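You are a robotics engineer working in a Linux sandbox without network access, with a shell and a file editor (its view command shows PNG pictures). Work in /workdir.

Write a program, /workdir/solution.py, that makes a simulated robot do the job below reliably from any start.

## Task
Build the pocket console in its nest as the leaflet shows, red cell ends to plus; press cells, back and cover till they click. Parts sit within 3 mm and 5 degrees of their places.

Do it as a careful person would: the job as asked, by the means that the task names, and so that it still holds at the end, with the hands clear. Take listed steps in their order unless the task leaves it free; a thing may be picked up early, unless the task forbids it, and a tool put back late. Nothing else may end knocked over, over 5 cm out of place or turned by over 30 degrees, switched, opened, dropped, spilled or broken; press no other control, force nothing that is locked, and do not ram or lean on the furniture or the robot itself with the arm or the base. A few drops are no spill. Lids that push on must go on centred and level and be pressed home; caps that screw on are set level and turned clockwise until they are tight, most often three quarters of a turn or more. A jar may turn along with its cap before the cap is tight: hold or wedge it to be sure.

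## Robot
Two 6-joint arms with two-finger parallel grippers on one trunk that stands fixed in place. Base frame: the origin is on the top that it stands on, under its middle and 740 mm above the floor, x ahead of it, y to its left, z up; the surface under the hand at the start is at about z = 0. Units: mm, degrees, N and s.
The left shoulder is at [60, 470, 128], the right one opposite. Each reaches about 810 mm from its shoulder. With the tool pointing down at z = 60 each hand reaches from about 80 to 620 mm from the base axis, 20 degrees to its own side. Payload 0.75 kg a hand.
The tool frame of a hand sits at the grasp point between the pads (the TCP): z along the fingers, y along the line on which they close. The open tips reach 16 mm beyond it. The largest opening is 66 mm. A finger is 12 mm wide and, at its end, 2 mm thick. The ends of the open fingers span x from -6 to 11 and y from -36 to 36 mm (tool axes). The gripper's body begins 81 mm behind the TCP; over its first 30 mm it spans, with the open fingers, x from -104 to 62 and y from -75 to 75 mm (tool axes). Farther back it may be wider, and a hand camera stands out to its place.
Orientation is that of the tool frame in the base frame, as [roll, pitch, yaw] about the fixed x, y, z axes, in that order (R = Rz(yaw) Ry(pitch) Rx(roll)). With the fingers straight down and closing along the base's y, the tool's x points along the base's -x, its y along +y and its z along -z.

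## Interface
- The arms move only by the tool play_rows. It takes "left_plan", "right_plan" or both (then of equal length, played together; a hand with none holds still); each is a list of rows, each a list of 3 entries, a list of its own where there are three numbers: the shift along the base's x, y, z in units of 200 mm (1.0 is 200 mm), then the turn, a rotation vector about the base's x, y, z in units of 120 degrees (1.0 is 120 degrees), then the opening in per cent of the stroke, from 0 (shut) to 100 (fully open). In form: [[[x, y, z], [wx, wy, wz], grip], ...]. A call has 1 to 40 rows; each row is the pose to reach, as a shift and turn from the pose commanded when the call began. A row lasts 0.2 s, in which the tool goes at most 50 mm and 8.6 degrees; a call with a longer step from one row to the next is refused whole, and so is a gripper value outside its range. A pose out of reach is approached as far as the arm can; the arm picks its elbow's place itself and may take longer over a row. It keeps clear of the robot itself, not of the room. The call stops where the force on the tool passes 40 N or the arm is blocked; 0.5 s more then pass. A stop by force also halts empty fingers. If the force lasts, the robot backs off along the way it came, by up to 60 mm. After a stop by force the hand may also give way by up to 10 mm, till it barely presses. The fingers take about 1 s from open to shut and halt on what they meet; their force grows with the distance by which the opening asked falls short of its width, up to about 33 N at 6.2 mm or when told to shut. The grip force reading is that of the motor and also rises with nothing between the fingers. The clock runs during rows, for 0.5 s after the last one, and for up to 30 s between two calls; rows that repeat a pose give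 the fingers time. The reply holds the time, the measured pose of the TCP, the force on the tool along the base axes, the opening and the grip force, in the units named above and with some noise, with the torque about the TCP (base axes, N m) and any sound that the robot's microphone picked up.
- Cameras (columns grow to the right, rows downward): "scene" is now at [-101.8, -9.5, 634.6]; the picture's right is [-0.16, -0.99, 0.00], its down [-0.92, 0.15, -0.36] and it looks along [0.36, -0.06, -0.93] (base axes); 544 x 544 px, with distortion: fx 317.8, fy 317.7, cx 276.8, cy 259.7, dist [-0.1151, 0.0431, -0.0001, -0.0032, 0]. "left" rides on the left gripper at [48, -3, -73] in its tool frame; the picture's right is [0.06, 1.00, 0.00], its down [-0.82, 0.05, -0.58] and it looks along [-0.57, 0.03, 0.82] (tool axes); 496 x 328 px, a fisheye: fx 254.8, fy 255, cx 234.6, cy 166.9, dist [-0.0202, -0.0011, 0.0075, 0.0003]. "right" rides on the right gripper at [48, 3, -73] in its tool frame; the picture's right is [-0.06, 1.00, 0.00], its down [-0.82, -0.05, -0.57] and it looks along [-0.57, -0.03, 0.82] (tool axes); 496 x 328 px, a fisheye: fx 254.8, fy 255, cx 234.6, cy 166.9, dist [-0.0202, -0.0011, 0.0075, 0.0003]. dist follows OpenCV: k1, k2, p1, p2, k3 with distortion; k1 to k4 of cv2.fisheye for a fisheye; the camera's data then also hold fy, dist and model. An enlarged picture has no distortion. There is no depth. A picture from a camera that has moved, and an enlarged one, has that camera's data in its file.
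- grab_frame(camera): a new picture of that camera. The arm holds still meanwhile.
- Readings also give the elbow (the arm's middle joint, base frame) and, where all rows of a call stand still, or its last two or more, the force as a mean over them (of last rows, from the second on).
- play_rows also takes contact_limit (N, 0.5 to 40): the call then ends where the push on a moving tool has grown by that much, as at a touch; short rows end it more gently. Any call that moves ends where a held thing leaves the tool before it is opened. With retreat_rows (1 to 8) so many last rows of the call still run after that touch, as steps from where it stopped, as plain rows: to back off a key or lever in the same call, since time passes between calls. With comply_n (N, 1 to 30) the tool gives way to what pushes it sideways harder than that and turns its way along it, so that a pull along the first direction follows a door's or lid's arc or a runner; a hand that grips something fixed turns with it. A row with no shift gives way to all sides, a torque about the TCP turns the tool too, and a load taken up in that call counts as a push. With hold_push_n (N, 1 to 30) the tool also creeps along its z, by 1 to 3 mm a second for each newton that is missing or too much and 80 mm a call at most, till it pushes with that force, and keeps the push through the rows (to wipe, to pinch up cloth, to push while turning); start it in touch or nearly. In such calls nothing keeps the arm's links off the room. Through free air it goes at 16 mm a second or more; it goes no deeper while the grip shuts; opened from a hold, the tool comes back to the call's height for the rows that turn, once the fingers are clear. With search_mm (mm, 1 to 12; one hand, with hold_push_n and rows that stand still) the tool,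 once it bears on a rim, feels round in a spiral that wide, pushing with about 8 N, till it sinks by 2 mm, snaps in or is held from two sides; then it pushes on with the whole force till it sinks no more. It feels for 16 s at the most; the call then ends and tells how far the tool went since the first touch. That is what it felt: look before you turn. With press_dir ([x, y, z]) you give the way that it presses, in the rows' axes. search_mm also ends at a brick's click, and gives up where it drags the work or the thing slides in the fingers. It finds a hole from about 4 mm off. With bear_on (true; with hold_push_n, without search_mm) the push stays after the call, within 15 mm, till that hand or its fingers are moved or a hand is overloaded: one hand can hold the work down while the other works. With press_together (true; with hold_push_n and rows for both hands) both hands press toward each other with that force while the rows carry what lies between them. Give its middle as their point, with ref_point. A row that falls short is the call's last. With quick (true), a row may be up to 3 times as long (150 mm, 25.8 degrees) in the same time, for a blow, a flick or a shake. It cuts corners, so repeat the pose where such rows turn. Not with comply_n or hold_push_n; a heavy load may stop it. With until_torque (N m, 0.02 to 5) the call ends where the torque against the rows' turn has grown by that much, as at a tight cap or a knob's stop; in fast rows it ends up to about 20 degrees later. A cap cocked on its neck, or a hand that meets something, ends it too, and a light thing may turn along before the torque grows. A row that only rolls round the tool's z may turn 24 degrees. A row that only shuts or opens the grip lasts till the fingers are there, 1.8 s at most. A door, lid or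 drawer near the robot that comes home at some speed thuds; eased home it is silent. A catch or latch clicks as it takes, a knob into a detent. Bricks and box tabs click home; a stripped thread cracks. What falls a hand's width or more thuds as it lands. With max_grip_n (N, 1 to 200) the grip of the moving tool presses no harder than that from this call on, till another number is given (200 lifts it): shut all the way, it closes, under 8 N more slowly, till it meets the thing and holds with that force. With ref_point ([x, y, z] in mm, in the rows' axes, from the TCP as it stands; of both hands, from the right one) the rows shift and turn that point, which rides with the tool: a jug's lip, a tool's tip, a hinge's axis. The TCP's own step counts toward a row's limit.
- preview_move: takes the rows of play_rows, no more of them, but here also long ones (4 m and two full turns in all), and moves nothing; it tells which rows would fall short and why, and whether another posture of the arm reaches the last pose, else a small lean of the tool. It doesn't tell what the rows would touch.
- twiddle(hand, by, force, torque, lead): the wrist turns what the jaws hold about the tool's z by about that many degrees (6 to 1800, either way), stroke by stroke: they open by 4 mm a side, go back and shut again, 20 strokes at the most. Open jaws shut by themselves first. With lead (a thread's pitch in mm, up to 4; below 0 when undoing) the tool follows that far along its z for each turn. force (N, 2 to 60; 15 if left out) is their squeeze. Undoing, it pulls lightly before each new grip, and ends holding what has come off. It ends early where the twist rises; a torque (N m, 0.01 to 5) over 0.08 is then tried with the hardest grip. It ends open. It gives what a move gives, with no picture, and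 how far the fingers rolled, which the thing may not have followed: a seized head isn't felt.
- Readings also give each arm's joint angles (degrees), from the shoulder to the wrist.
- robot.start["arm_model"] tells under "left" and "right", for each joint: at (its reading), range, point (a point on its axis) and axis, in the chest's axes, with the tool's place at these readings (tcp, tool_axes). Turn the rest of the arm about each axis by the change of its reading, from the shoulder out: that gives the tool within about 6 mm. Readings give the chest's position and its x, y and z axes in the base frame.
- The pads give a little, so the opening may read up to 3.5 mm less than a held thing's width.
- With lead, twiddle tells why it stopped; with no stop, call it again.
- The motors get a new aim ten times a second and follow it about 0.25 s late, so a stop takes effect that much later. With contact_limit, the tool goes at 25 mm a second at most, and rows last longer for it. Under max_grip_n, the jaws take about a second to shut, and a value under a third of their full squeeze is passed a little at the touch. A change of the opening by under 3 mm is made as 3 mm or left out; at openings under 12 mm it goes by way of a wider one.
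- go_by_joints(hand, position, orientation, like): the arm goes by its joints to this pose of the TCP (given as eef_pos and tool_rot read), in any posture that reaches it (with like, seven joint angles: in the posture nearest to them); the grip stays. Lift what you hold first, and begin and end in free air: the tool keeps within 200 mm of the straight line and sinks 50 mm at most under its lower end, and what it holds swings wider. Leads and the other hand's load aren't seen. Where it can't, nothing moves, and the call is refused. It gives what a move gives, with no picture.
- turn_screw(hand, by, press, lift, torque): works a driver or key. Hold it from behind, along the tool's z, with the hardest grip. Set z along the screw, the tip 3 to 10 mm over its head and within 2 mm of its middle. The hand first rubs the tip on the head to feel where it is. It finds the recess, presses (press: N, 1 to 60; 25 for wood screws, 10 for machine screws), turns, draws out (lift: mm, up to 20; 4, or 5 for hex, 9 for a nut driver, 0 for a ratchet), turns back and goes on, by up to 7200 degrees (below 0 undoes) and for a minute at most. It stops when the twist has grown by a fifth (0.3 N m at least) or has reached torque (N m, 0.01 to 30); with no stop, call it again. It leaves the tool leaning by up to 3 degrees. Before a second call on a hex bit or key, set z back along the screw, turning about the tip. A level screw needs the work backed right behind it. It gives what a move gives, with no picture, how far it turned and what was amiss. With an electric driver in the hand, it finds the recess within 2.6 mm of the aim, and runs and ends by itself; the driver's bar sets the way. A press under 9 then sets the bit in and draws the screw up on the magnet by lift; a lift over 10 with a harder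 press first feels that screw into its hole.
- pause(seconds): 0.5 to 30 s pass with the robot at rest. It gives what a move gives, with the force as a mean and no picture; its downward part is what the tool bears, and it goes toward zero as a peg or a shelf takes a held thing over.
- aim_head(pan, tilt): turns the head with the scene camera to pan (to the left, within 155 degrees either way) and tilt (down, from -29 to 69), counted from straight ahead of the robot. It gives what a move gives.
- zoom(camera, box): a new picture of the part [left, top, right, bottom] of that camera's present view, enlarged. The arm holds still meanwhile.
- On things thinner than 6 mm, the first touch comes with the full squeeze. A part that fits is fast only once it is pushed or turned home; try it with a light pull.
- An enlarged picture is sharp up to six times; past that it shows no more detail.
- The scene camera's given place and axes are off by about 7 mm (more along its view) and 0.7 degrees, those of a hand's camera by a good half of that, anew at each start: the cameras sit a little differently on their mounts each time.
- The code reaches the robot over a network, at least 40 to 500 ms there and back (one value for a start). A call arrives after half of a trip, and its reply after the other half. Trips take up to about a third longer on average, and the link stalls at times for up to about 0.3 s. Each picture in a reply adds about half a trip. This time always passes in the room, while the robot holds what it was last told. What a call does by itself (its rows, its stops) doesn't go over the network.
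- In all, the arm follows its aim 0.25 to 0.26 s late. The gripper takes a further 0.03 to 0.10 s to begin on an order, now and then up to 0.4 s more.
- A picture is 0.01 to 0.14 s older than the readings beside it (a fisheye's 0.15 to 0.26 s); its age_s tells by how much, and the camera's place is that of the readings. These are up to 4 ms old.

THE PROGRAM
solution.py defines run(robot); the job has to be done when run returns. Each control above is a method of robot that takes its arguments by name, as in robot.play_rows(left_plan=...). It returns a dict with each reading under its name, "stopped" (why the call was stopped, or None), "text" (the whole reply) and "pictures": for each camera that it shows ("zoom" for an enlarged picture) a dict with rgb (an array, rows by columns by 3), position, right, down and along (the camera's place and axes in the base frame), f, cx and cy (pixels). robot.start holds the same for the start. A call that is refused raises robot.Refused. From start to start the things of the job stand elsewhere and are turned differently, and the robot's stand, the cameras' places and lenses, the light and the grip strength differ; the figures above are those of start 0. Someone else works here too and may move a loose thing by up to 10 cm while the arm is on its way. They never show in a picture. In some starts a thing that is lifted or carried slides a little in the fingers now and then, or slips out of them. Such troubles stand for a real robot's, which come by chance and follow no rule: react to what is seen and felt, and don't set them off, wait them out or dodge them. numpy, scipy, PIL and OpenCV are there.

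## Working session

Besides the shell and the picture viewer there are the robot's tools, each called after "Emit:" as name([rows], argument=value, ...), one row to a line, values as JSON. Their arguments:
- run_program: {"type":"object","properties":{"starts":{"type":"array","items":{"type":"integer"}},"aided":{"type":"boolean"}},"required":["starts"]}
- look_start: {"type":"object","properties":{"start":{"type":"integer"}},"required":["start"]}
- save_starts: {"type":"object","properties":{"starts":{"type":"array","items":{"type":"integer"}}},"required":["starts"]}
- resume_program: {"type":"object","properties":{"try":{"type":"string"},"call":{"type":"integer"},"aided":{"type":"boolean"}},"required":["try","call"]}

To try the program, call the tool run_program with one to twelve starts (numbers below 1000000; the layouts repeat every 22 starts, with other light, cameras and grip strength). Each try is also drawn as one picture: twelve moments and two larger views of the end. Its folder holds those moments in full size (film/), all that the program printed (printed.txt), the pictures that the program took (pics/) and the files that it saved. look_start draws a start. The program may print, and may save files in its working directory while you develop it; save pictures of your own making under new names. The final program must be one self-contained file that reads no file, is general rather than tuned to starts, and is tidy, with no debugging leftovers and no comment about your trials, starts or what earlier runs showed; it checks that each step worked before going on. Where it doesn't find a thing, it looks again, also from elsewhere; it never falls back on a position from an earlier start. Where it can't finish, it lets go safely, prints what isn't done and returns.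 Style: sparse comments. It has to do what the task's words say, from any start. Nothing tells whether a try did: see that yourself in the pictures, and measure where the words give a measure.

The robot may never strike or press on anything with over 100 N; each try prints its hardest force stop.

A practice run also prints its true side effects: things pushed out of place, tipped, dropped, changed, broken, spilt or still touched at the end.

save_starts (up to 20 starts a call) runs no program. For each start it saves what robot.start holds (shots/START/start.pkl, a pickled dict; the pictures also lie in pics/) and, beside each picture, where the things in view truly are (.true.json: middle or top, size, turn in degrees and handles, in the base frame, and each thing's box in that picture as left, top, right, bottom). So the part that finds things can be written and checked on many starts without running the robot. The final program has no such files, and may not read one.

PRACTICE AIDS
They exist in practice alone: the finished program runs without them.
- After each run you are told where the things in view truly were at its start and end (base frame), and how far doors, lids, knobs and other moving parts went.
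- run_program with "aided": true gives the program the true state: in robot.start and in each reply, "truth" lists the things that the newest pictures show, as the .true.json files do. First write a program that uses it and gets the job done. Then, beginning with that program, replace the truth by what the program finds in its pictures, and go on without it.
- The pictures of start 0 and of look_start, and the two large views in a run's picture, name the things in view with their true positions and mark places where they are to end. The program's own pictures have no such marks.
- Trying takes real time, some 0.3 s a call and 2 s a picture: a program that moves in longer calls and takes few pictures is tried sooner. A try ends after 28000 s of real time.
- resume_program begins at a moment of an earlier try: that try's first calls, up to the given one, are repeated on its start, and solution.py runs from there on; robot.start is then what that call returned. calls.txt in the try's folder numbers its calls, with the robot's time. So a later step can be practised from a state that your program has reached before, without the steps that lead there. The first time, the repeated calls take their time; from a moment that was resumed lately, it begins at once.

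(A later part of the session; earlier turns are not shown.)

```bash
cd /workdir && cat src/f_arm.py
```

```text
# ---------------------------------------------------------------- the arms

class Trouble(Exception):
    """A step did not work out."""


class NoWay(Trouble):
    """A move was not begun, because it cannot be made."""


TIP = pose([3.7, 0, 15.3], rot([0, 0.4, 0]))


def approach(hand):
    """The way in which a hand comes up to its work."""
    return hand[:3, 2] if slant(hand) > 28 else np.array([0, 0, -1.0])


class Calibration:
    """Kalman filter for the errors of the arms and the head, and for where the fixtures stand."""

    def __init__(self):
        self.x, self.P, self.slots = np.zeros(0), np.zeros((0, 0)), {}

    def enter(self, key, value, spread):
        if key not in self.slots:
            self.slots[key] = slice(len(self.x), len(self.x) + len(value))
            self.x, self.P = np.r_[self.x, value], block_diag(self.P, np.eye(len(value)))
        slot = self.slots[key]
        self.P[slot], self.P[:, slot] = 0, 0
        self.x[slot], self.P[slot, slot] = value, np.diag(np.square(spread))

    def of(self, key):
        return self.x[self.slots[key]]

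    def miss(self, eye, fixture, seen, centre, x):
        """How far the fixture's place is from where the eye saw it, and how that changes with the estimate."""
        def at(x):
            return gap(eye.posed(x[self.slots[eye]]) @ seen @ centre, fixture.posed(x[self.slots[fixture]]) @ centre)

        r, J = at(x), np.zeros((6, len(x)))
        for k in np.r_[self.slots[eye], self.slots[fixture]]:
            J[:, k] = (at(x + 0.01 * (np.arange(len(x)) == k)) - r) / 0.01
        return r, J

    def doubt(self, eye, fixture):
        J = self.miss(eye, fixture, inv(eye.T) @ fixture.T, np.eye(4), self.x)[1]
        return np.sqrt(np.trace((J @ self.P @ J.T)[:3, :3]))

    def observe(self, eye, fixture, found):
        """Takes in a fit of a fixture; what the errors do not explain becomes the eye's trim for that place."""
        seen, centre = inv(eye.T) @ found.T, shift(*apply(inv(found.T), found.centre))
        slot, x, eye.trim = self.slots[fixture], self.x, np.zeros(3)
        self.P[slot, slot] += np.diag(np.square([0.15, 0.15, 0.02, 0.05]))
        noise = 2 * found.doubt + np.diag(np.square([0.3, 0.3, 0.3, 0.12, 0.12, 0.12]))
        for _ in range(2):
            r, J = self.miss(eye, fixture, seen, centre, x)
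            r = r + J @ (self.x - x)
            S = J @ self.P @ J.T + noise
            surprise = r @ np.linalg.solve(S, r)
            gain = self.P @ J.T @ np.linalg.inv(S + noise * max(0.0, surprise / 12 - 1))
            x = self.x - gain @ r
        self.x, self.P = x, self.P - gain @ J @ self.P
        eye.trim = np.linalg.solve(np.eye(3) + found.doubt[:3, :3] / 0.8 ** 2, self.miss(eye, fixture, seen, centre, x)[0][:3])


class Eye:
    """Something that carries a camera."""

    def __init__(self, robot, name, calibration, picture):
        self.robot, self.name, self.calibration = robot, name, calibration
        self.lens, self.camera, self.trim = View(picture), np.eye(4), np.zeros(3)

    @property
    def T(self):
        return self.posed(self.calibration.of(self))

    def picture(self, point=None, radius=0.0):
        """The whole picture, or an enlarged one of a ball round a point."""
        self.settle()
        if point is None:
            return self.placed(View(self.robot.grab_frame(camera=self.name)["pictures"][self.name]))
        lens = self.lens
        lens.T = self.T @ self.camera
        half = np.clip(radius * scale(lens, point), lens.size[0] / 12, lens.size.min() / 2 - 1)
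        u, v = np.clip(lens.project(point), half, lens.size - half)
        reply = self.robot.zoom(camera=self.name, box=[float(e) for e in (u - half, v - half, u + half, v + half)])
        return self.placed(View(reply["pictures"]["zoom"]))

    def settle(self):
        """Waits till the camera has come to rest."""


class Head(Eye):
    def __init__(self, robot, calibration):
        super().__init__(robot, "scene", calibration, robot.start["pictures"]["scene"])
        self.pan = None
        self.aim(0)

    def aim(self, pan):
        if pan != self.pan:
            self.robot.aim_head(pan=pan, tilt=68)
            self.pan, self.mount = pan, View(self.robot.grab_frame(camera="scene")["pictures"]["scene"]).T
            self.calibration.enter(self, np.zeros(6), [7, 7, 9, 0.7, 0.7, 0.7])

    def posed(self, errors):
        return shift(*self.trim) @ nudge(self.mount, errors)

    def placed(self, view):
        view.T, view.own = self.T, []
        return view


class Play:
    """A cloud of guesses at each joint's dead band, narrowed by how the joints answer small commands."""

    BAND = np.array([0.28, 1.05, 0.5, 0.14, 0.25, 0.15])
    CREEP = np.array([0.085, 0.03, 0.1, 0.2, 0.12, 0.2])
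    random = np.random.default_rng(0)

    def __init__(self, middle, turning):
        self.turning = turning
        self.middle = middle + self.scatter([0.035, 0.1, 0.07, 0.04, 0.07, 0.07], 0.13)
        self.band = self.BAND * (1 + self.scatter([0.2, 0.08, 0.15, 0.2, 0.25, 0.2], 0))

    def scatter(self, each, turned):
        noise = self.random.normal(size=(200, 9))
        return noise[:, :6] * each + turned * noise[:, 6:] @ self.turning.T

    def motion(self, lag):
        beyond = lag[..., None, :] - self.middle
        return beyond - (1 - self.CREEP) * np.clip(beyond, -self.band, self.band)

    def learn(self, lag, moved):
        guessed = self.motion(lag) + self.scatter(0.035, 0.035)
        state = np.c_[self.middle, self.band]
        a, b = state - state.mean(0), guessed - guessed.mean(0)
        state += (moved - guessed) @ np.linalg.solve(b.T @ b, b.T @ a)
        self.middle, self.band = state[:, :6] + self.scatter(0.04, 0.045), np.maximum(state[:, 6:], 0.04)

    def best(self, lag, coupling, slopes, goal):
        """The change of the first three joints' commands that comes nearest to a goal for slopes @ motion."""
        wanted = np.linalg.solve(slopes[:3] @ coupling, goal[:3])
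        mean, spread = (self.middle.mean(0) - lag)[:3] + wanted, np.diag((self.BAND[:3] + np.abs(wanted) / 2) ** 2)
        for _ in range(6):
            tries = self.random.multivariate_normal(mean, spread, 100)
            misses = self.motion(lag + tries @ coupling.T) @ slopes.T - goal
            cost = np.sum(misses.mean(1) ** 2 + 0.4 * misses.var(1), 1) + 0.1 * np.sum(tries ** 2, 1)
            best = tries[np.argsort(cost)[:12]]
            mean, spread = best[:4].mean(0), 1.5 * np.cov(best.T)
        return best[0]


class Arm(Eye):
    """Moves one hand in the calibrated frame, making up for each joint's sag and friction."""

    FRICTION = np.array([0.2, 1.0, 0.38, 0.08, 0.12, 0.12])
    STIFFNESS = np.array([130.0, 130.0, 227.0, 78.0, 100.0, 20.0])
    HULL = np.array([ball for s in SIGNS for ball in ((-4, s * 35, -46, 141), (-13, s * 34, -109, 168))])

    def __init__(self, robot, name, calibration, tray):
        start = robot.start
        super().__init__(robot, name, calibration, start["pictures"][name])
        chest = pose(start["chest position"], Rotation.from_matrix(np.array(start["chest axes"]).T).as_matrix())
        self.chain = Chain(start["arm_model"][name], chest)
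        self.base, self.tray = self.chain.point[1], tray
        self.stand_by = shift(205, np.sign(self.base[1]) * 330, 170) @ DOWN
        calibration.enter(self, np.zeros(12), [0.8, 0.6, 0.4, 3, 3, 3, 0.4, 0.4, 0.6, 0.25, 0.25, 0.25])
        self.play, self.lost, self.calibrated, self.clicked = None, True, False, False
        self.read(start)
        self.camera = inv(self.tool @ TIP) @ self.lens.T
        self.command, self.opening, self.squeeze, self.load = self.tool, 66, 15.0, None

    def read(self, reply):
        name = self.name
        self.tool = pose(reply[name + "_eef_pos"],
                         Rotation.from_euler("xyz", reply[name + "_tool_rot"], degrees=True).as_matrix())
        self.q = self.chain.ik(self.tool, np.array(reply[name + "_joint angles"])[self.chain.live])
        self.width, self.still = reply[name + "_grip_width"], False
        self.clicked |= any(sound in str(reply.get("heard")) for sound in ("click", "snap"))

    def settle(self):
        for _ in range(3):
            if not self.still:
                before = self.T
                self.send([self.command])
                self.still = np.linalg.norm(gap(before, self.T)[:3]) < 0.35

    def placed(self, view):
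        view.T, view.own = self.T @ self.camera, [(jaws(round(2 * self.width) / 2), self.T)]
        return view

    def errors(self, errors=None):
        errors = self.calibration.of(self) if errors is None else errors
        return errors[:6], TIP @ nudge(np.eye(4), errors[6:])

    def posed(self, errors=None, q=None):
        offsets, tip = self.errors(errors)
        return shift(*self.trim) @ self.chain.fk((self.q if q is None else q) + offsets) @ tip

    def solve(self, T, near=None, margin=8):
        """Joint readings that put the hand at T with the wrist unflipped, or None."""
        offsets, tip = self.errors()
        tool = shift(*-self.trim) @ T @ inv(tip)
        if near is None:
            out = tool[:3, 3] - 220 * tool[:3, 2] - self.base
            waist = self.chain.at[0] + self.chain.axis[0, 2] * wrap(np.degrees(
                np.arctan2(out[1], out[0]) - np.arctan2(*(self.chain.point[4] - self.base)[1::-1])))
            near = np.array([waist, 0.0, 110.0, 0.0, 70.0, 0.0])
            axis = self.chain.forward(near)[1][3:, 5]
            level = between(tool[:3, 2], self.chain.fk(near)[:3, 2]) @ tool[:3, :3]
            near[5] = rotvec(level @ self.chain.fk(near)[:3, :3].T) @ axis
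        q = self.chain.ik(tool, near + offsets)
        if np.abs(gap(self.chain.fk(q), tool)).max() > 0.01:
            return None
        q = wrap(q - offsets)
        within = np.all((q > self.chain.range[:, 0] + margin) & (q < self.chain.range[:, 1] - margin))
        return q if within and abs(q[3]) < 110 - 2 * margin and min(q[2], q[4]) > 6 + 2 * margin else None

    def above(self, T, height):
        """The pose that much higher, set more upright where the arm's reach asks for it."""
        upright = pose(T[:3, 3], between(T[:3, 2], [0, 0, -1.0]) @ T[:3, :3])
        poses = [shift(z=height) @ blend(T, upright, s) for s in (0, 0.3, 0.6, 1)]
        return next((P for P in poses if self.solve(P, margin=3) is not None), poses[0])

    def joints(self, T, near=None):
        q = self.solve(T, near, margin=2)
        if q is None:
            raise NoWay(f"the {self.name} arm cannot reach {np.round(T[:3, 3])}")
        return q

    def route(self, poses, q=None):
        """Joint readings through the poses that keep the fingertips on straight lines."""
        path = [self.q if q is None else q]
        for T in poses:
            a = path[-1]
            b = self.joints(T, a if np.linalg.norm(gap(self.posed(q=a), T)[3:]) < 30 else None)
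            A, B = (apply(self.chain.fk(end), TIP[:3, 3]) for end in (a, b))
            length = np.linalg.norm(B - A)
            steps = np.linspace(0, 1, 2 + int(max(length / (14 if self.load else 30), np.abs(b - a).max() / 7)))
            for s in np.r_[steps[1:-1], 0.15 * steps[-2] + 0.85]:
                q = a + s * (b - a)
                on_line = pose(A + s * (B - A), (self.chain.fk(q) @ TIP)[:3, :3])
                path.append(self.chain.ik(on_line @ inv(TIP), q))
            path.append(b)
        return path[1:]

    def batches(self, poses):
        """Cuts commanded poses into the rows of calls."""
        steps, start, last = [], self.command, self.command
        for T in poses:
            d = gap(last, T)
            n = int(max(np.linalg.norm(d[:3]) / 48, np.linalg.norm(d[3:]) / 8.4)) + 1
            steps, last = steps + [blend(last, T, (i + 1) / n) for i in range(n)], T
        while steps:
            rows = []
            while steps and len(rows) < 40 and not (rows and np.linalg.norm(rows[-1][1]) > 1.37):
                last = steps.pop(0)
                d = gap(start, last)
                rows.append([(d[:3] / 200).tolist(), (d[3:] / 120).tolist(), self.opening / 0.66])
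            start = last
            yield {self.name + "_plan": rows}, last

    def lead(self, q):
        """By how much the joints' commands exceed their readings when friction bears none of the arm's weight."""
        reach = np.linalg.norm((self.chain.fk(q)[:3, 3] - self.base)[:2])
        return np.array([0, -0.5 - 0.0017 * reach, -0.3, 0, 0.02, 0])

    def at_rest(self, q):
        return self.chain.fk(q + self.lead(q))

    def send(self, poses):
        for plan, self.command in self.batches(poses):
            reply = self.robot.play_rows(max_grip_n=self.squeeze, **plan)
            self.read(reply)
            if reply["stopped"]:
                self.command, self.lost, self.play = self.tool, True, None
                raise Trouble(f"the {self.name} arm was stopped: {reply['stopped']}")

    def leeway(self, q):
        """About how far the hand keeps from where the robot will not let it go, next to its own foot."""
        away = apply(self.chain.fk(q) @ TIP, self.HULL[:, :3]) - [*self.base[:2], 30]
        away[:, 2] = np.maximum(away[:, 2], 0)
        return np.min(np.linalg.norm(away, axis=1) - self.HULL[:, 3])

    def can_follow(self, path):
        """Asks the robot whether its own body is out of the way along these readings, and just beside them."""
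        rows, turned = [], np.zeros(3)
        for q in path[::-1 - len(path) // 40][::-1]:
            T = self.at_rest(q)
            margin = np.r_[3 * unit((self.base - T[:3, 3])[:2]), -2] * min(1.0, np.abs(q - self.q).max() / 30)
            d = gap(self.command, shift(*margin) @ T)
            turned = min(d[3:], d[3:] - 360 * unit(d[3:]), key=lambda same: np.linalg.norm(same - turned))
            rows.append([(d[:3] / 200).tolist(), (turned / 120).tolist(), self.opening / 0.66])
        return "fall short" not in self.robot.preview_move(**{self.name + "_plan": rows})["text"]

    def keep_up(self, aim):
        if np.abs(self.q - aim).max() > 4:
            self.command, self.lost = self.at_rest(self.q), True
            raise Trouble(f"the {self.name} arm fell short")

    def regain(self):
        """Commands the present pose outright, in free air, so that the command is known again."""
        T = self.at_rest(self.q)
        like = np.zeros(7)
        like[self.chain.live] = self.q
        self.read(self.robot.go_by_joints(hand=self.name, position=T[:3, 3].tolist(), like=like.tolist(),
                                          orientation=Rotation.from_matrix(T[:3, :3]).as_euler("xyz", True).tolist()))
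        self.command, self.lost, self.play = T, False, None

    def follow(self, path):
        """Goes along joint readings, leaning into each joint's friction on the way and easing off at the end."""
        aims, way, last = [], np.zeros(6), self.q
        for q in path:
            way = np.where(np.abs(q - last) > 0.012, np.sign(q - last), way)
            aims.append(self.chain.fk(q + self.lead(q) + way * self.FRICTION))
            last = q
        self.play = None
        self.send(aims + aims[-1:] + [self.chain.fk(last + self.lead(last) + way * self.FRICTION * [0, 0.6, 0, 0, 0, 0])])
        self.keep_up(last)

    def move(self, *poses):
        self.follow(self.route(poses))

    def slopes(self):
        """The fingertips' motion for each joint."""
        tool, J = self.chain.forward(self.q)
        J[:3] += np.radians(np.cross(J[3:].T, tool[:3, :3] @ TIP[:3, 3]).T)
        return J

    def wind(self, force):
        """How far the joints' commands must lead for the fingertips to exert a force."""
        return np.degrees(np.degrees(force @ self.slopes()[:3])) / 1000 / self.STIFFNESS

    def left(self, T):
        """The shift of the load, or of the empty fingertips, that is left till the hand is at T."""
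        point = self.load.local if self.load else np.eye(4)
        return gap(self.T @ point, T @ point)[:3]

    def align(self, T, within):
        """Turns the hand like T; the robot follows turns only to some tenths of a degree."""
        for _ in range(5):
            miss = gap(self.T, T)[3:]
            if abs(miss[2]) < within and np.linalg.norm(miss[:2]) < within + 0.6:
                return
            self.play = None
            self.send([nudge(self.command @ TIP, np.r_[np.zeros(3), miss]) @ inv(TIP)] * 2)
            self.keep_up(self.chain.ik(self.command, self.q))

    def step(self, move, T, force=np.zeros(3), least=-np.inf):
        """Shifts the fingertips a little, turned like T; learns from it if they made the least share of the move."""
        before, slopes, wind = self.q, self.slopes(), self.wind(force)
        aim = self.chain.ik(self.command, before)
        rates = np.linalg.inv(self.chain.forward(aim)[1])
        self.play = self.play or Play(self.lead(before), rates[:, 3:])
        shifting = np.linalg.inv(rates[:3, :3])
        weights = np.r_[1, 1, 0.85, np.full(3, 0.1 + (self.load.shape.size / 200 if self.load else 0))]
        goal = np.r_[move, np.clip(gap(self.T, T)[3:], -1, 1)]
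        change = self.play.best(aim - before - wind, rates[:, :3] @ shifting, weights[:, None] * slopes, weights * goal)
        self.send([shift(*shifting @ change) @ self.command] * 2)
        aim = self.chain.ik(self.command, before) - wind
        self.keep_up(aim - self.lead(before))
        if slopes[:3] @ (self.q - before) @ move / (move @ move + 1e-6) > least:
            self.play.learn(aim - before, self.q - before)

    def creep(self, T, within=(0.4, 0.7), pace=3.0, tries=14):
        """Steps to T through free air, keeping to the line of approach."""
        axis = approach(T)
        for _ in range(tries):
            left = self.left(T)
            along, across = left @ axis, left - (left @ axis) * axis
            if np.linalg.norm(across) < within[0] and abs(along) < within[1]:
                break
            on = np.clip(0.75 * along, -pace, pace) * np.clip(2 - np.linalg.norm(across) / (within[0] + 0.6), 0, 1)
            self.step(np.clip(across, -4, 4) + on * axis, T)

    def guide(self, T, bound=0.0, pace=1.5):
        """Goes to T along the line of approach, unless something stops the hand; gives the way that is left.

        Over the last stretch, as long as bound, it lets itself be led a little to the side.
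        """
        axis = approach(T) * np.sign(self.left(T) @ approach(T))
        force, along = 0.0, self.left(T) @ axis
        while along > 0.4 and force < 2.5:
            across, before = np.clip(self.left(T) - along * axis, -1.2, 1.2), along
            if along < bound:
                across *= max(0.0, 1 - 0.5 / (np.linalg.norm(across) + 1e-6))
            self.step(across + min(along + 0.1, pace) * axis, T, force * axis, 0.2)
            along = self.left(T) @ axis
            force = force + 0.7 if before - along < 0.3 else max(0.0, force - 0.4 * (before - along))
        self.step(np.zeros(3), T, least=np.inf)
        return self.left(T) @ axis

    def push(self, way):
        """Winds the joints up so that the fingertips press that way by some newtons more."""
        aim = self.chain.ik(self.command, self.q)
        self.send([self.chain.fk(aim + self.wind(force * way)) for force in (1.0, 2.0, 3.0)])

    def set_opening(self, width):
        width = int(np.clip(round(width), 0, 66))
        if width != self.opening:
            self.opening = width
            self.send([self.command] * 3)

    def find_fingers(self):
        """Measures how the camera sits on the hand."""
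        sights, spread, guesses = [], (5, 5, 5, 0.4, 0.4, 0.4), []
        for width, sides in ((66, (-33, 33)), (24, (0,))):
            self.set_opening(width)
            views = [self.picture(apply(self.T, [0, y, -4]), 26) for y in sides]
            for view in views:
                view.T = self.camera
            sights.append((views, jaws(self.width)))
        for start in sorted(product(range(-15, 16, 3), repeat=3), key=np.linalg.norm):
            T = fit(*sights[0], shift(*start), reach=3, spread=spread, prior=np.eye(4), count=100).T
            guesses.append([fit(*sight, T, reach=1, spread=spread, prior=np.eye(4), centre=np.zeros(3)) for sight in sights])
            if min(found.score for found in guesses[-1]) > 0.95:
                break
        fits = max(guesses, key=lambda pair: pair[0].score + pair[1].score)
        if min(found.score for found in fits) < 0.6:
            raise Trouble(f"the {self.name} fingers were not made out")
        weights = [np.linalg.inv(found.doubt) for found in fits]
        mean = np.linalg.solve(sum(weights), sum(w @ gap(np.eye(4), found.T) for w, found in zip(weights, fits)))
        self.camera = inv(nudge(np.eye(4), mean)) @ self.camera
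        self.set_opening(66)
```

```bash
cd /workdir && cat src/g_bench.py src/h_parts.py
```

```text
# ---------------------------------------------------------------- the things on the bench

class Fixture:
    """A tray, or the face in its nest; the calibration keeps its place."""

    def __init__(self, name, calibration, shape, under=None):
        self.name, self.calibration, self.shape, self.under = name, calibration, shape, under

    @staticmethod
    def posed(place):
        return shift(*place[:3]) @ turn(z=place[3])

    @property
    def T(self):
        return self.posed(self.calibration.of(self))


class Part:
    """A loose part; it is on a fixture, another part or a hand, or on nothing while its place is unknown.

    It goes from its home on a tray to its seat on a base, and meets that seat's rim at the entry height.
    turns is the order of its symmetry about z, and axis the one that it is round about, if any.
    pitch is the hand's lean at which its camera sees enough of the part, and drop the last bit that it slides in by itself.
    One that clicks home may stand proud by so much till it is pressed.
    """

    def __init__(self, name, shape, tray, home, base, seat, entry, grips, presses=(), turns=1, axis=None, pitch=0,
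                 squeeze=24.0, drop=0.0, proud=0.0):
        self.name, self.shape, self.tray, self.base, self.seat, self.entry = name, shape, tray, base, seat, entry
        self.grips, self.presses, self.turns, self.axis = grips, presses, turns, axis
        self.pitch, self.squeeze, self.drop, self.proud = pitch, squeeze, drop, proud
        self.on, self.local = (None, None) if home is None else (tray, shift(*home))
        self.home, self.known, self.sought, self.pressed, self.misses = self.local, home is not None, 0, 0, []
        self.points = np.vstack([skin(solid, max(1.2, shape.size / 25)) for solid in shape.solids])

    @property
    def T(self):
        return self.on.T @ self.local

    @property
    def middle(self):
        return apply(self.T, self.shape.middle)

    def put(self, on, T):
        self.on, self.local = on, inv(on.T) @ T

    def like(self, T, other):
        """Of the poses that look the same as T, the one turned most like the other."""
        if self.axis is not None:
            return pose(T[:3, 3], between(other[:3, self.axis], T[:3, self.axis]) @ other[:3, :3])
        return max((T @ turn(z=360 * k / self.turns) for k in range(self.turns)),
                   key=lambda same: np.trace(same[:3, :3].T @ other[:3, :3]))


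class Grip:
    """Jaws closing to a width on a band at a height, their ends reaching past it by the bite; or from end to end."""

    def __init__(self, width, height, bite=0.0, sides=range(0, 360, 15), endwise=False, x=0.0, y=0.0):
        self.width, self.bite, self.sides, self.endwise, self.centre = width, bite, sides, endwise, (x, y, height)

    def hand(self, side, pitch=0.0):
        tip = turn(x=np.sign(pitch) * 90) if self.endwise else turn(y=pitch)
        return shift(*self.centre) @ turn(z=side) @ tip @ shift(z=-self.bite) @ DOWN

    def pitches(self):
        sizes = np.array([90] if self.endwise else [0, 10, 20, 26, 32, 38, 45, 60, 75, 90, 105, 120, 135, 142, 150])
        return np.unique([sizes, -sizes])


def parts_list(face, keys, boards):
    """The parts in the leaflet's order."""
    across_x, across_y = (-90, 90), (0, 180)
    key_grips = [Grip(12.6, 8.5, 1.6), Grip(12.6, 9.6, 1.4), Grip(12.6, 6.6, 1.2), Grip(11, 5.5, 1.5, endwise=True)]
    board = Part("board", board_shape(), boards, (2, 0, 14.4), face, shift(z=33.3), 3.9,
                 [Grip(49.4, 7, 1.5, across_y, x=x) for x in (13, -13)])
    back = Part("back", back_shape(), boards, (76, 0, 4), face, shift(z=WALL), 3,
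                [Grip(57.8, 10, 2, across_x, y=y) for y in (0, 53, -53)],
                [Grip(49, 16.6, 0, across_x), Grip(40, 16.6, 0, across_x, y=45), Grip(40, 16.6, 0, across_x, y=-45)],
                turns=2, proud=2.5)
    return [
        Part("speaker", speaker_shape(), keys, None, face, shift(-16, 47, FLOOR), 2.6,
             [Grip(12, 6.7, 1.3), Grip(18, 2.4, 1.3), Grip(8.1, 4, 1.5, endwise=True)], axis=2),
        Part("screen", screen_shape(), keys, (52, 46, 10), face, shift(z=FLOOR), 3.8,
             [Grip(49.5, 4.2, 1.7, across_y), Grip(39.5, 4.2, 1.7, across_x)]),
        Part("teal key", round_key_shape(TEAL), keys, None, face, shift(9, 42, 16.8), 5.3, key_grips, axis=2, drop=2),
        Part("orange key", round_key_shape(ORANGE), keys, None, face, shift(1, 57, 16.8), 5.3, key_grips, axis=2, drop=2),
        Part("cross key", cross_key_shape(), keys, None, face, shift(-3, -50, 16.95), 5.2,
             [Grip(25, 9.4, 1.5), Grip(25, 8.2, 1.6), Grip(11, 5.5, 1.5, endwise=True)], turns=4, pitch=-20, drop=1),
        *[Part(name, shoulder_key_shape(), keys, (-50.5, home, 10), face, shift(27.55, seat, FLOOR), 9.9,
               [Grip(7.75, 6.5, 1.7, across_x), Grip(21.2, 4.7, 0.5, across_y, x=3), Grip(25.8, 4.7, 1.2, across_y, x=-2.5)])
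          for name, home, seat in (("left shoulder key", 34, 52), ("right shoulder key", -30, -52))],
        Part("oval pad", oval_pad_shape(), keys, (-2, -58, 10), face, shift(5, 49.5, 25.3) @ turn(z=28.07), 2.6,
             [Grip(14.7, 4.9, 1.4, across_x)], turns=2, squeeze=10),
        Part("round pad", round_pad_shape(), keys, (54, -60, 10), face, shift(-3, -50, 24.9), 2.8,
             [Grip(25.1, 5, 1.1)], turns=4, squeeze=10),
        board,
        *[Part(name, cell_shape(), boards, (home, -46, 14.2), board, shift(seat, 0, 7.3), 8.5,
               [Grip(10, 0, 2.0, across_x)], [Grip(14, 5, 0, across_y)], axis=1, proud=4.5)
          for name, home, seat in (("far cell", -56, 13), ("near cell", -88, -13))],
        back,
        Part("cover", cover_shape(), boards, (-72, 46, 11.6), back, shift(z=13.7), 3.1,
             [Grip(46.4, 5.7, 1.3, across_x), Grip(56.2, 5.7, 1.3, across_y)], [Grip(20, 7, 0, across_x)], turns=2, proud=2)]


GOOD = 0.62
YAWS = np.array([0, 30, -30, 60, -60, 90, -90, 120, -120, 150, -150, 180])


def vantage(point, distance, yaw, slant):
    """The hand's pose whose camera sees a point over the fingers, slant degrees from the upright."""
    T = turn(z=yaw) @ turn(y=20 - slant) @ DOWN
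    seen = np.array([44, 0, -88]) + rot([0, -20, 0]) @ [0, 0, distance]
    return pose(point - T[:3, :3] @ seen, T[:3, :3])


class Bench:
    """What stands where, and how to get a hand there and look at it."""

    def __init__(self, robot):
        self.robot, self.calibration = robot, Calibration()
        self.head = Head(robot, self.calibration)
        self.face = Fixture("face", self.calibration, face_shape(), nest_shape())
        self.keys = Fixture("key tray", self.calibration, key_tray_shape())
        self.boards = Fixture("board tray", self.calibration, board_tray_shape())
        self.left = Arm(robot, "left", self.calibration, self.boards)
        self.right = self.busy = Arm(robot, "right", self.calibration, self.keys)
        self.fixtures, self.parts = [], parts_list(self.face, self.keys, self.boards)

    def bodies(self, *without):
        known = [part for part in self.parts if self.ground(part) is not None]
        return ([TABLE, FEET] + [(fixture.under, fixture.T) for fixture in self.fixtures if fixture.under]
                + [(thing.shape, thing.T) for thing in self.fixtures + known if thing not in without])

    def clutter(self):
        return [POST, (CLUTTER, shift(*self.face.T[:3, 3]))] if self.face in self.fixtures else [POST]

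    def ground(self, thing):
        """The fixture or hand that a thing rests on in the end."""
        while isinstance(thing, Part):
            thing = thing.on
        return thing if isinstance(thing, Arm) or thing in self.fixtures else None

    def nearest(self, point):
        return min(self.fixtures, key=lambda f: (f.under or f.shape).clearance(apply(inv(f.T), [point]), 400))

    def level(self, point, *without):
        """The height of what lies under a point."""
        return 200 - cast(self.bodies(*without), np.r_[point[:2], 200], np.array([[0, 0, -1.0]]))[0][0]

    def clearance(self, points, bodies, within=4.0):
        return min(shape.clearance(apply(inv(T), points), within) for shape, T in bodies)

    def room_for(self, hand, width, bodies):
        """The gap that the fingers keep; the hand's bulk must keep 8 mm more."""
        fingers, bulk = hand_points(width)
        return min(self.clearance(apply(hand, fingers), bodies),
                   self.clearance(apply(hand, bulk), bodies + self.clutter(), 12) - 8)

    # ---- moving

    def skyline(self, arm, poses):
        """The height of the tallest thing along a way."""
        line = np.vstack([np.linspace(A[:2, 3], B[:2, 3], 20) for A, B in zip(poses, poses[1:])])
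        reach, tops = 45 + (arm.load.shape.size if arm.load else 0), [13.0]
        for shape, P in self.bodies(arm.load)[2:]:
            near = cdist(apply(P, shape.middles)[:, :2], line).min(1) < shape.radii + reach
            tops += [apply(P, np.r_[s.low, s.high])[:, 2].max() for s, n in zip(shape.solids, near) if n]
        return max(tops)

    def way(self, arm, T, *onward):
        """Joint readings that lead to a pose low over whatever stands between, if one can go on from there."""
        points = np.vstack(hand_points(round(arm.width)) + ((apply(arm.load.local, arm.load.points),) if arm.load else ()))
        bend, aisle = shift(45) @ blend(arm.T, T, 0.5), [shift(215 - P[0, 3]) @ P for P in (arm.T, T)]
        for floor, via in [*product((0, 70, 110, 160), ([], [bend], aisle[:1], aisle)), (110, [arm.stand_by])]:
            stops = [arm.T, *via, T]
            top = self.skyline(arm, stops)
            rises = [max(top + 8 - apply(P, points)[:, 2].min(), floor - P[2, 3]) for P in stops]
            stops = [arm.above(P, rise) if rise > 1 else P for P, rise in zip(stops, rises)]
            with suppress(NoWay):
                path = arm.route(stops[int(rises[0] <= 1):] + [T] * int(rises[-1] > 1))
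                hands = [arm.posed(q=q) for q in [arm.q] + path]
                aloft = [P for P in hands if min(np.linalg.norm(np.delete(gap(P, end), 2)) for end in (arm.T, T)) > 12]
                rooms = [self.room_for(P, round(arm.width), [TABLE, FEET]) for P in hands]
                if (all(apply(P, points)[:, 2].min() > top + 4 for P in aloft) and min(rooms) > min(rooms[0], rooms[-1], 2) - 1
                        and arm.can_follow(path + arm.route(onward, path[-1]))):
                    return path
        return None

    def travel(self, arm, T):
        path = self.way(arm, T)
        if path is None:
            raise NoWay(f"the {arm.name} hand has no way to {np.round(T[:3, 3])}")
        arm.follow(path)
        if arm.lost:
            arm.regain()

    def park(self, arm):
        if np.linalg.norm(gap(arm.T, arm.stand_by)) > 30:
            self.travel(arm, arm.stand_by)

    def take_turn(self, arm):
        self.park(self.left if arm is self.right else self.right)
        self.busy = arm
        if not arm.calibrated:
            self.calibrate(arm)

    def view_from(self, arm, point, distance, yaws, slant):
        """Goes to the first of the vantages that is free and in easy reach, and tells its yaw."""
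        bodies = self.bodies(arm.load)
        for further, steeper in ((0, 0), (30, 0), (60, 0), (0, 20), (30, 20), (30, 35), (100, 0), (60, 35)):
            for yaw in yaws:
                T = vantage(point, distance + further, yaw, min(slant + steeper, 65))
                q = arm.solve(T)
                if q is not None and arm.leeway(q) > 8 and self.room_for(T, round(arm.width), bodies) > 3.9:
                    with suppress(NoWay):
                        self.travel(arm, T)
                        return yaw
        raise NoWay(f"the {arm.name} hand has no view of {np.round(point)}")

    # ---- fixtures

    def around(self, *without):
        bodies = self.bodies(*without)
        return lambda view: bodies + view.own

    def hunt(self, view, fixture, reach):
        """Fits a fixture that may be well off its expected place."""
        others, shape, best = self.around(fixture)(view), fixture.shape, Fit(fixture.T)
        sight, wide = unit(view.T[:3, 3] - fixture.T[:3, 3]), (20, 20, 20, 5, 5, 5)
        for depth in (0, 8, -8, 16, -16):
            T = slide(view, shape, shift(*depth * sight) @ fixture.T, others, reach, (-6, -3, 0, 3, 6))[0]
            for span in (6, 3):
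                moved = [(s, T @ inv(fixture.T) @ P) for s, P in others[2:-len(view.own) or None]]
                found = fit([view], shape, T, moved + view.own + [(TABLE[0], T)], span, wide)
                T = found.T
            best = max(best, found, key=lambda f: f.score * min(1, f.count / 60))
        return best

    def survey(self, eye, fixture, views=None, centre=None):
        """Measures a fixture, and with it the eye's own errors; tells whether it was made out."""
        views = views or [eye.picture()]
        doubt, found = self.calibration.doubt(eye, fixture), Fit(fixture.T)
        if doubt < 2:
            found = fit(views, fixture.shape, fixture.T, self.around(fixture), 1.5, (2, 2, 1.5, 1, 1, 1), centre=centre)
        if found.score < GOOD + 0.08:
            found = max(found, self.hunt(views[0], fixture, np.clip(3 * doubt, 10, 40)), key=lambda f: f.score)
        if found.score < GOOD or found.count < 40:
            return False
        if np.linalg.norm(gap(found.T, fixture.T)[:2]) > 2.5 + 4 * doubt:
            self.calibration.enter(fixture, self.calibration.of(fixture), [20, 20, 0.3, 10])
        self.calibration.observe(eye, fixture, found)
        return True

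    def overview(self, fixture):
        return self.head.picture(fixture.T[:3, 3] + [0, 0, 10], 1.15 * fixture.shape.size + 25)

    def find_fixture(self, fixture):
        """Searches the head's picture for a fixture; tells whether it was found."""
        if fixture in self.fixtures:
            self.fixtures.remove(fixture)
        group = [(shape, np.eye(4)) for shape in (fixture.shape, fixture.under) if shape]
        group += [(part.shape, part.local) for part in self.parts if part.on is fixture]
        sheet = Sheet(self.head.picture(), self.bodies(), np.array([160, 0, 10.0]), (180, 430), 3.0)
        self.fixtures.append(fixture)
        merit, yaw = sheet.merit(group, np.arange(-60, 61, 4))
        for spot in sheet.peaks(merit, fixture.shape.size, 3):
            self.calibration.enter(fixture, [*sheet.points[spot][:2], 0, yaw[spot]], [12, 12, 0.7, 3])
            if self.survey(self.head, fixture, [self.overview(fixture)]):
                return True
        return False

    def look_round(self):
        """Lets the head check that the fixtures stand where they are thought to."""
        self.park(self.left)
        self.park(self.right)
        for fixture in list(self.fixtures):
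            place = self.calibration.of(fixture).copy()
            if not (self.survey(self.head, fixture, [self.overview(fixture)]) or self.find_fixture(fixture)):
                self.calibration.enter(fixture, place, [1.5, 1.5, 0.3, 1])  # something lies on it

    def calibrate(self, arm):
        inward = -np.sign(arm.base[1])
        self.park(arm)
        arm.find_fingers()
        for fixture, distance, yaw, slant in ((arm.tray, 220, 0, 20), (arm.tray, 190, 90 * inward, 40),
                                              (self.face, 180, 90 * inward, 15), (self.face, 170, 0, 30)):
            for attempt in range(3):
                self.view_from(arm, fixture.T[:3, 3], distance + 25 * attempt, yaw + YAWS, slant)
                if self.survey(arm, fixture):
                    break
                if attempt:
                    self.look_round()
            else:
                raise Trouble(f"the {arm.name} hand could not measure the {fixture.name}")
        arm.calibrated = True


# ---------------------------------------------------------------- finding and measuring parts

class Finder(Bench):
    def arm_for(self, part, point):
        own, other = (self.left, self.right) if part.tray is self.boards else (self.right, self.left)
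        return own if np.linalg.norm((point - own.base)[:2]) < 595 else other

    def glance(self, arm, point):
        """Checks the hand against the fixture next to a point; tells whether that was made out."""
        fixture = self.nearest(point)
        found = fit([arm.picture()], fixture.shape, fixture.T, self.around(fixture), 2.0, (2, 2, 1.5, 1, 1, 1),
                    centre=apply(inv(fixture.T), point))
        seen = found.score > GOOD - 0.1 and found.count > 40
        if seen:
            self.calibration.observe(arm, fixture, found)
        return seen

    def colours(self, view, part, middle, half, pitch):
        """A view laid out round a point, and how much each spot in it looks like the part."""
        sheet = Sheet(view, self.around(part)(view) + self.clutter(), middle, (half, half), pitch)
        yaws = [0] if part.axis == 2 or part.turns == 4 else np.arange(0, 360 / part.turns, 10)
        return sheet, sheet.merit([(part.shape, shift(*-part.shape.middle))], yaws)[0]

    def spots(self, view, part, middle, half, pitch, count):
        sheet, merit = self.colours(view, part, middle, half, pitch)
        return [(merit[k], sheet.points[k]) for k in sheet.peaks(merit, part.shape.size + 3, count) if merit[k] > 0.1]

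    def candidates(self, part, last):
        """Places where a part may be: near its last, as the head sees the bench, and as the hands do."""
        if last is not None:
            yield last
        origin, seen = part.tray.T[:3, 3] if last is None else last, []
        fixtures = sorted(self.fixtures, key=lambda fixture: np.linalg.norm(fixture.T[:3, 3] - origin))
        self.look_round()
        for fixture in fixtures:
            middle = fixture.T[:3, 3] + [0, 0, 20 if fixture is self.face else 10]
            seen += self.spots(self.head.picture(middle, 185), part, middle, 180, 1.2, 3)
        reach = 130 if last is None else 40
        seen.sort(key=lambda spot: 0.003 * max(0.0, np.linalg.norm(spot[1] - origin) - reach) - spot[0])
        yield from [point for _, point in seen[:5]]
        for fixture, (x, y) in product(fixtures, ((0, 0), (-60, -60), (60, -60), (60, 60), (-60, 60))):
            middle = fixture.T[:3, 3] + [x, y, 10]
            arm = self.arm_for(part, middle)
            with suppress(NoWay):
                self.take_turn(arm)
                self.view_from(arm, middle, 220, YAWS + (180 if x < 0 else 0), 20)
                yield from [point for _, point in self.spots(arm.picture(), part, middle, 110, 1.0, 1)]

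    def study(self, part, point):
        """Looks at a place from several sides, and takes note of the part if it is there."""
        arm, size = self.arm_for(part, point), part.shape.size
        self.take_turn(arm)
        arm.set_opening(66)
        relief = Relief(self.bodies(part), point, part)
        places, chance = relief.places(point)
        views, yaws, votes = [], [], 0
        for slant in (15, 50, 50):
            order = sorted(YAWS - 70 * part.sought, key=lambda yaw: -min([100] + [abs(wrap(yaw - other)) for other in yaws[1:]]))
            yaws.append(self.view_from(arm, point, 100 + 2 * size, order, slant))
            self.glance(arm, point)
            half = 2 * size + (14 if views else 30)
            views.append(arm.picture(point, half))
            sheet, merit = self.colours(views[-1], part, point, half, size / 14)
            votes = votes + sheet.behind(np.maximum(merit, 0), places) * chance
            point = places[votes.argmax()]
            if votes.max() < 0.04:
                return False
        found = recognise(views, relief, point, self.around(part))
        T = found.T
        sunk = self.clearance(apply(T, part.points), [(self.face.shape, self.face.T)]) < -1.5
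        if found.score < GOOD - 0.04 or found.count < 80 or sunk:
            return False
        if part.axis == 1:
            T = part.like(T, turn(z=np.degrees(np.arctan2(-T[0, 1], T[1, 1]))))
        part.put(self.nearest(point), self.settled(part, T))
        part.known = True
        return True

    def settled(self, part, T):
        """The pose set right on the ground, if it is nearly so."""
        middle = apply(T, part.shape.middle)
        flat = shift(*middle) @ pose(R=between(T[:3, 2], [0, 0, 1.0])) @ shift(*-middle) @ T
        height = flat[2, 3] - self.level(middle, part)
        return shift(z=-height) @ flat if lean(T) < 3.5 and abs(height) < 0.8 else T

    def locate(self, part):
        last, empty = part.middle if self.ground(part) is not None else None, []
        part.on = None
        for point in self.candidates(part, last):
            if all(np.linalg.norm((point - other)[:2]) > 12 for other in empty):
                with suppress(Trouble):
                    if self.study(part, point):
                        return
                    empty.append(point)
        part.sought += 1
        raise Trouble(f"the {part.name} was not found")

    def close_up(self, arm, part):
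        return arm.picture(part.middle, part.shape.size + 9) if part.shape.size < 50 else arm.picture()

    def measure(self, view, part, spread, prior=None, axes=np.eye(3)):
        """The pose of a part that is about where it is thought to be; None if it is not made out there."""
        def refine(T):
            return fit([view], part.shape, T, around, 1.5, spread, part.T if prior is None else prior, axes)

        around = self.around(part)
        best = refine(part.T)
        if best.score < GOOD + 0.12:
            best = max(best, refine(slide(view, part.shape, part.T, around(view), 5.0, (-6, 0, 6))[0]), key=lambda f: f.score)
        if part.pitch:
            best = max([best] + [refine(best.T @ turn(z=spin)) for spin in (-16, -8, 8, 16)], key=lambda f: f.evidence)
        return part.like(best.T, part.T) if best.score > GOOD - 0.1 and best.count > 15 else None
```

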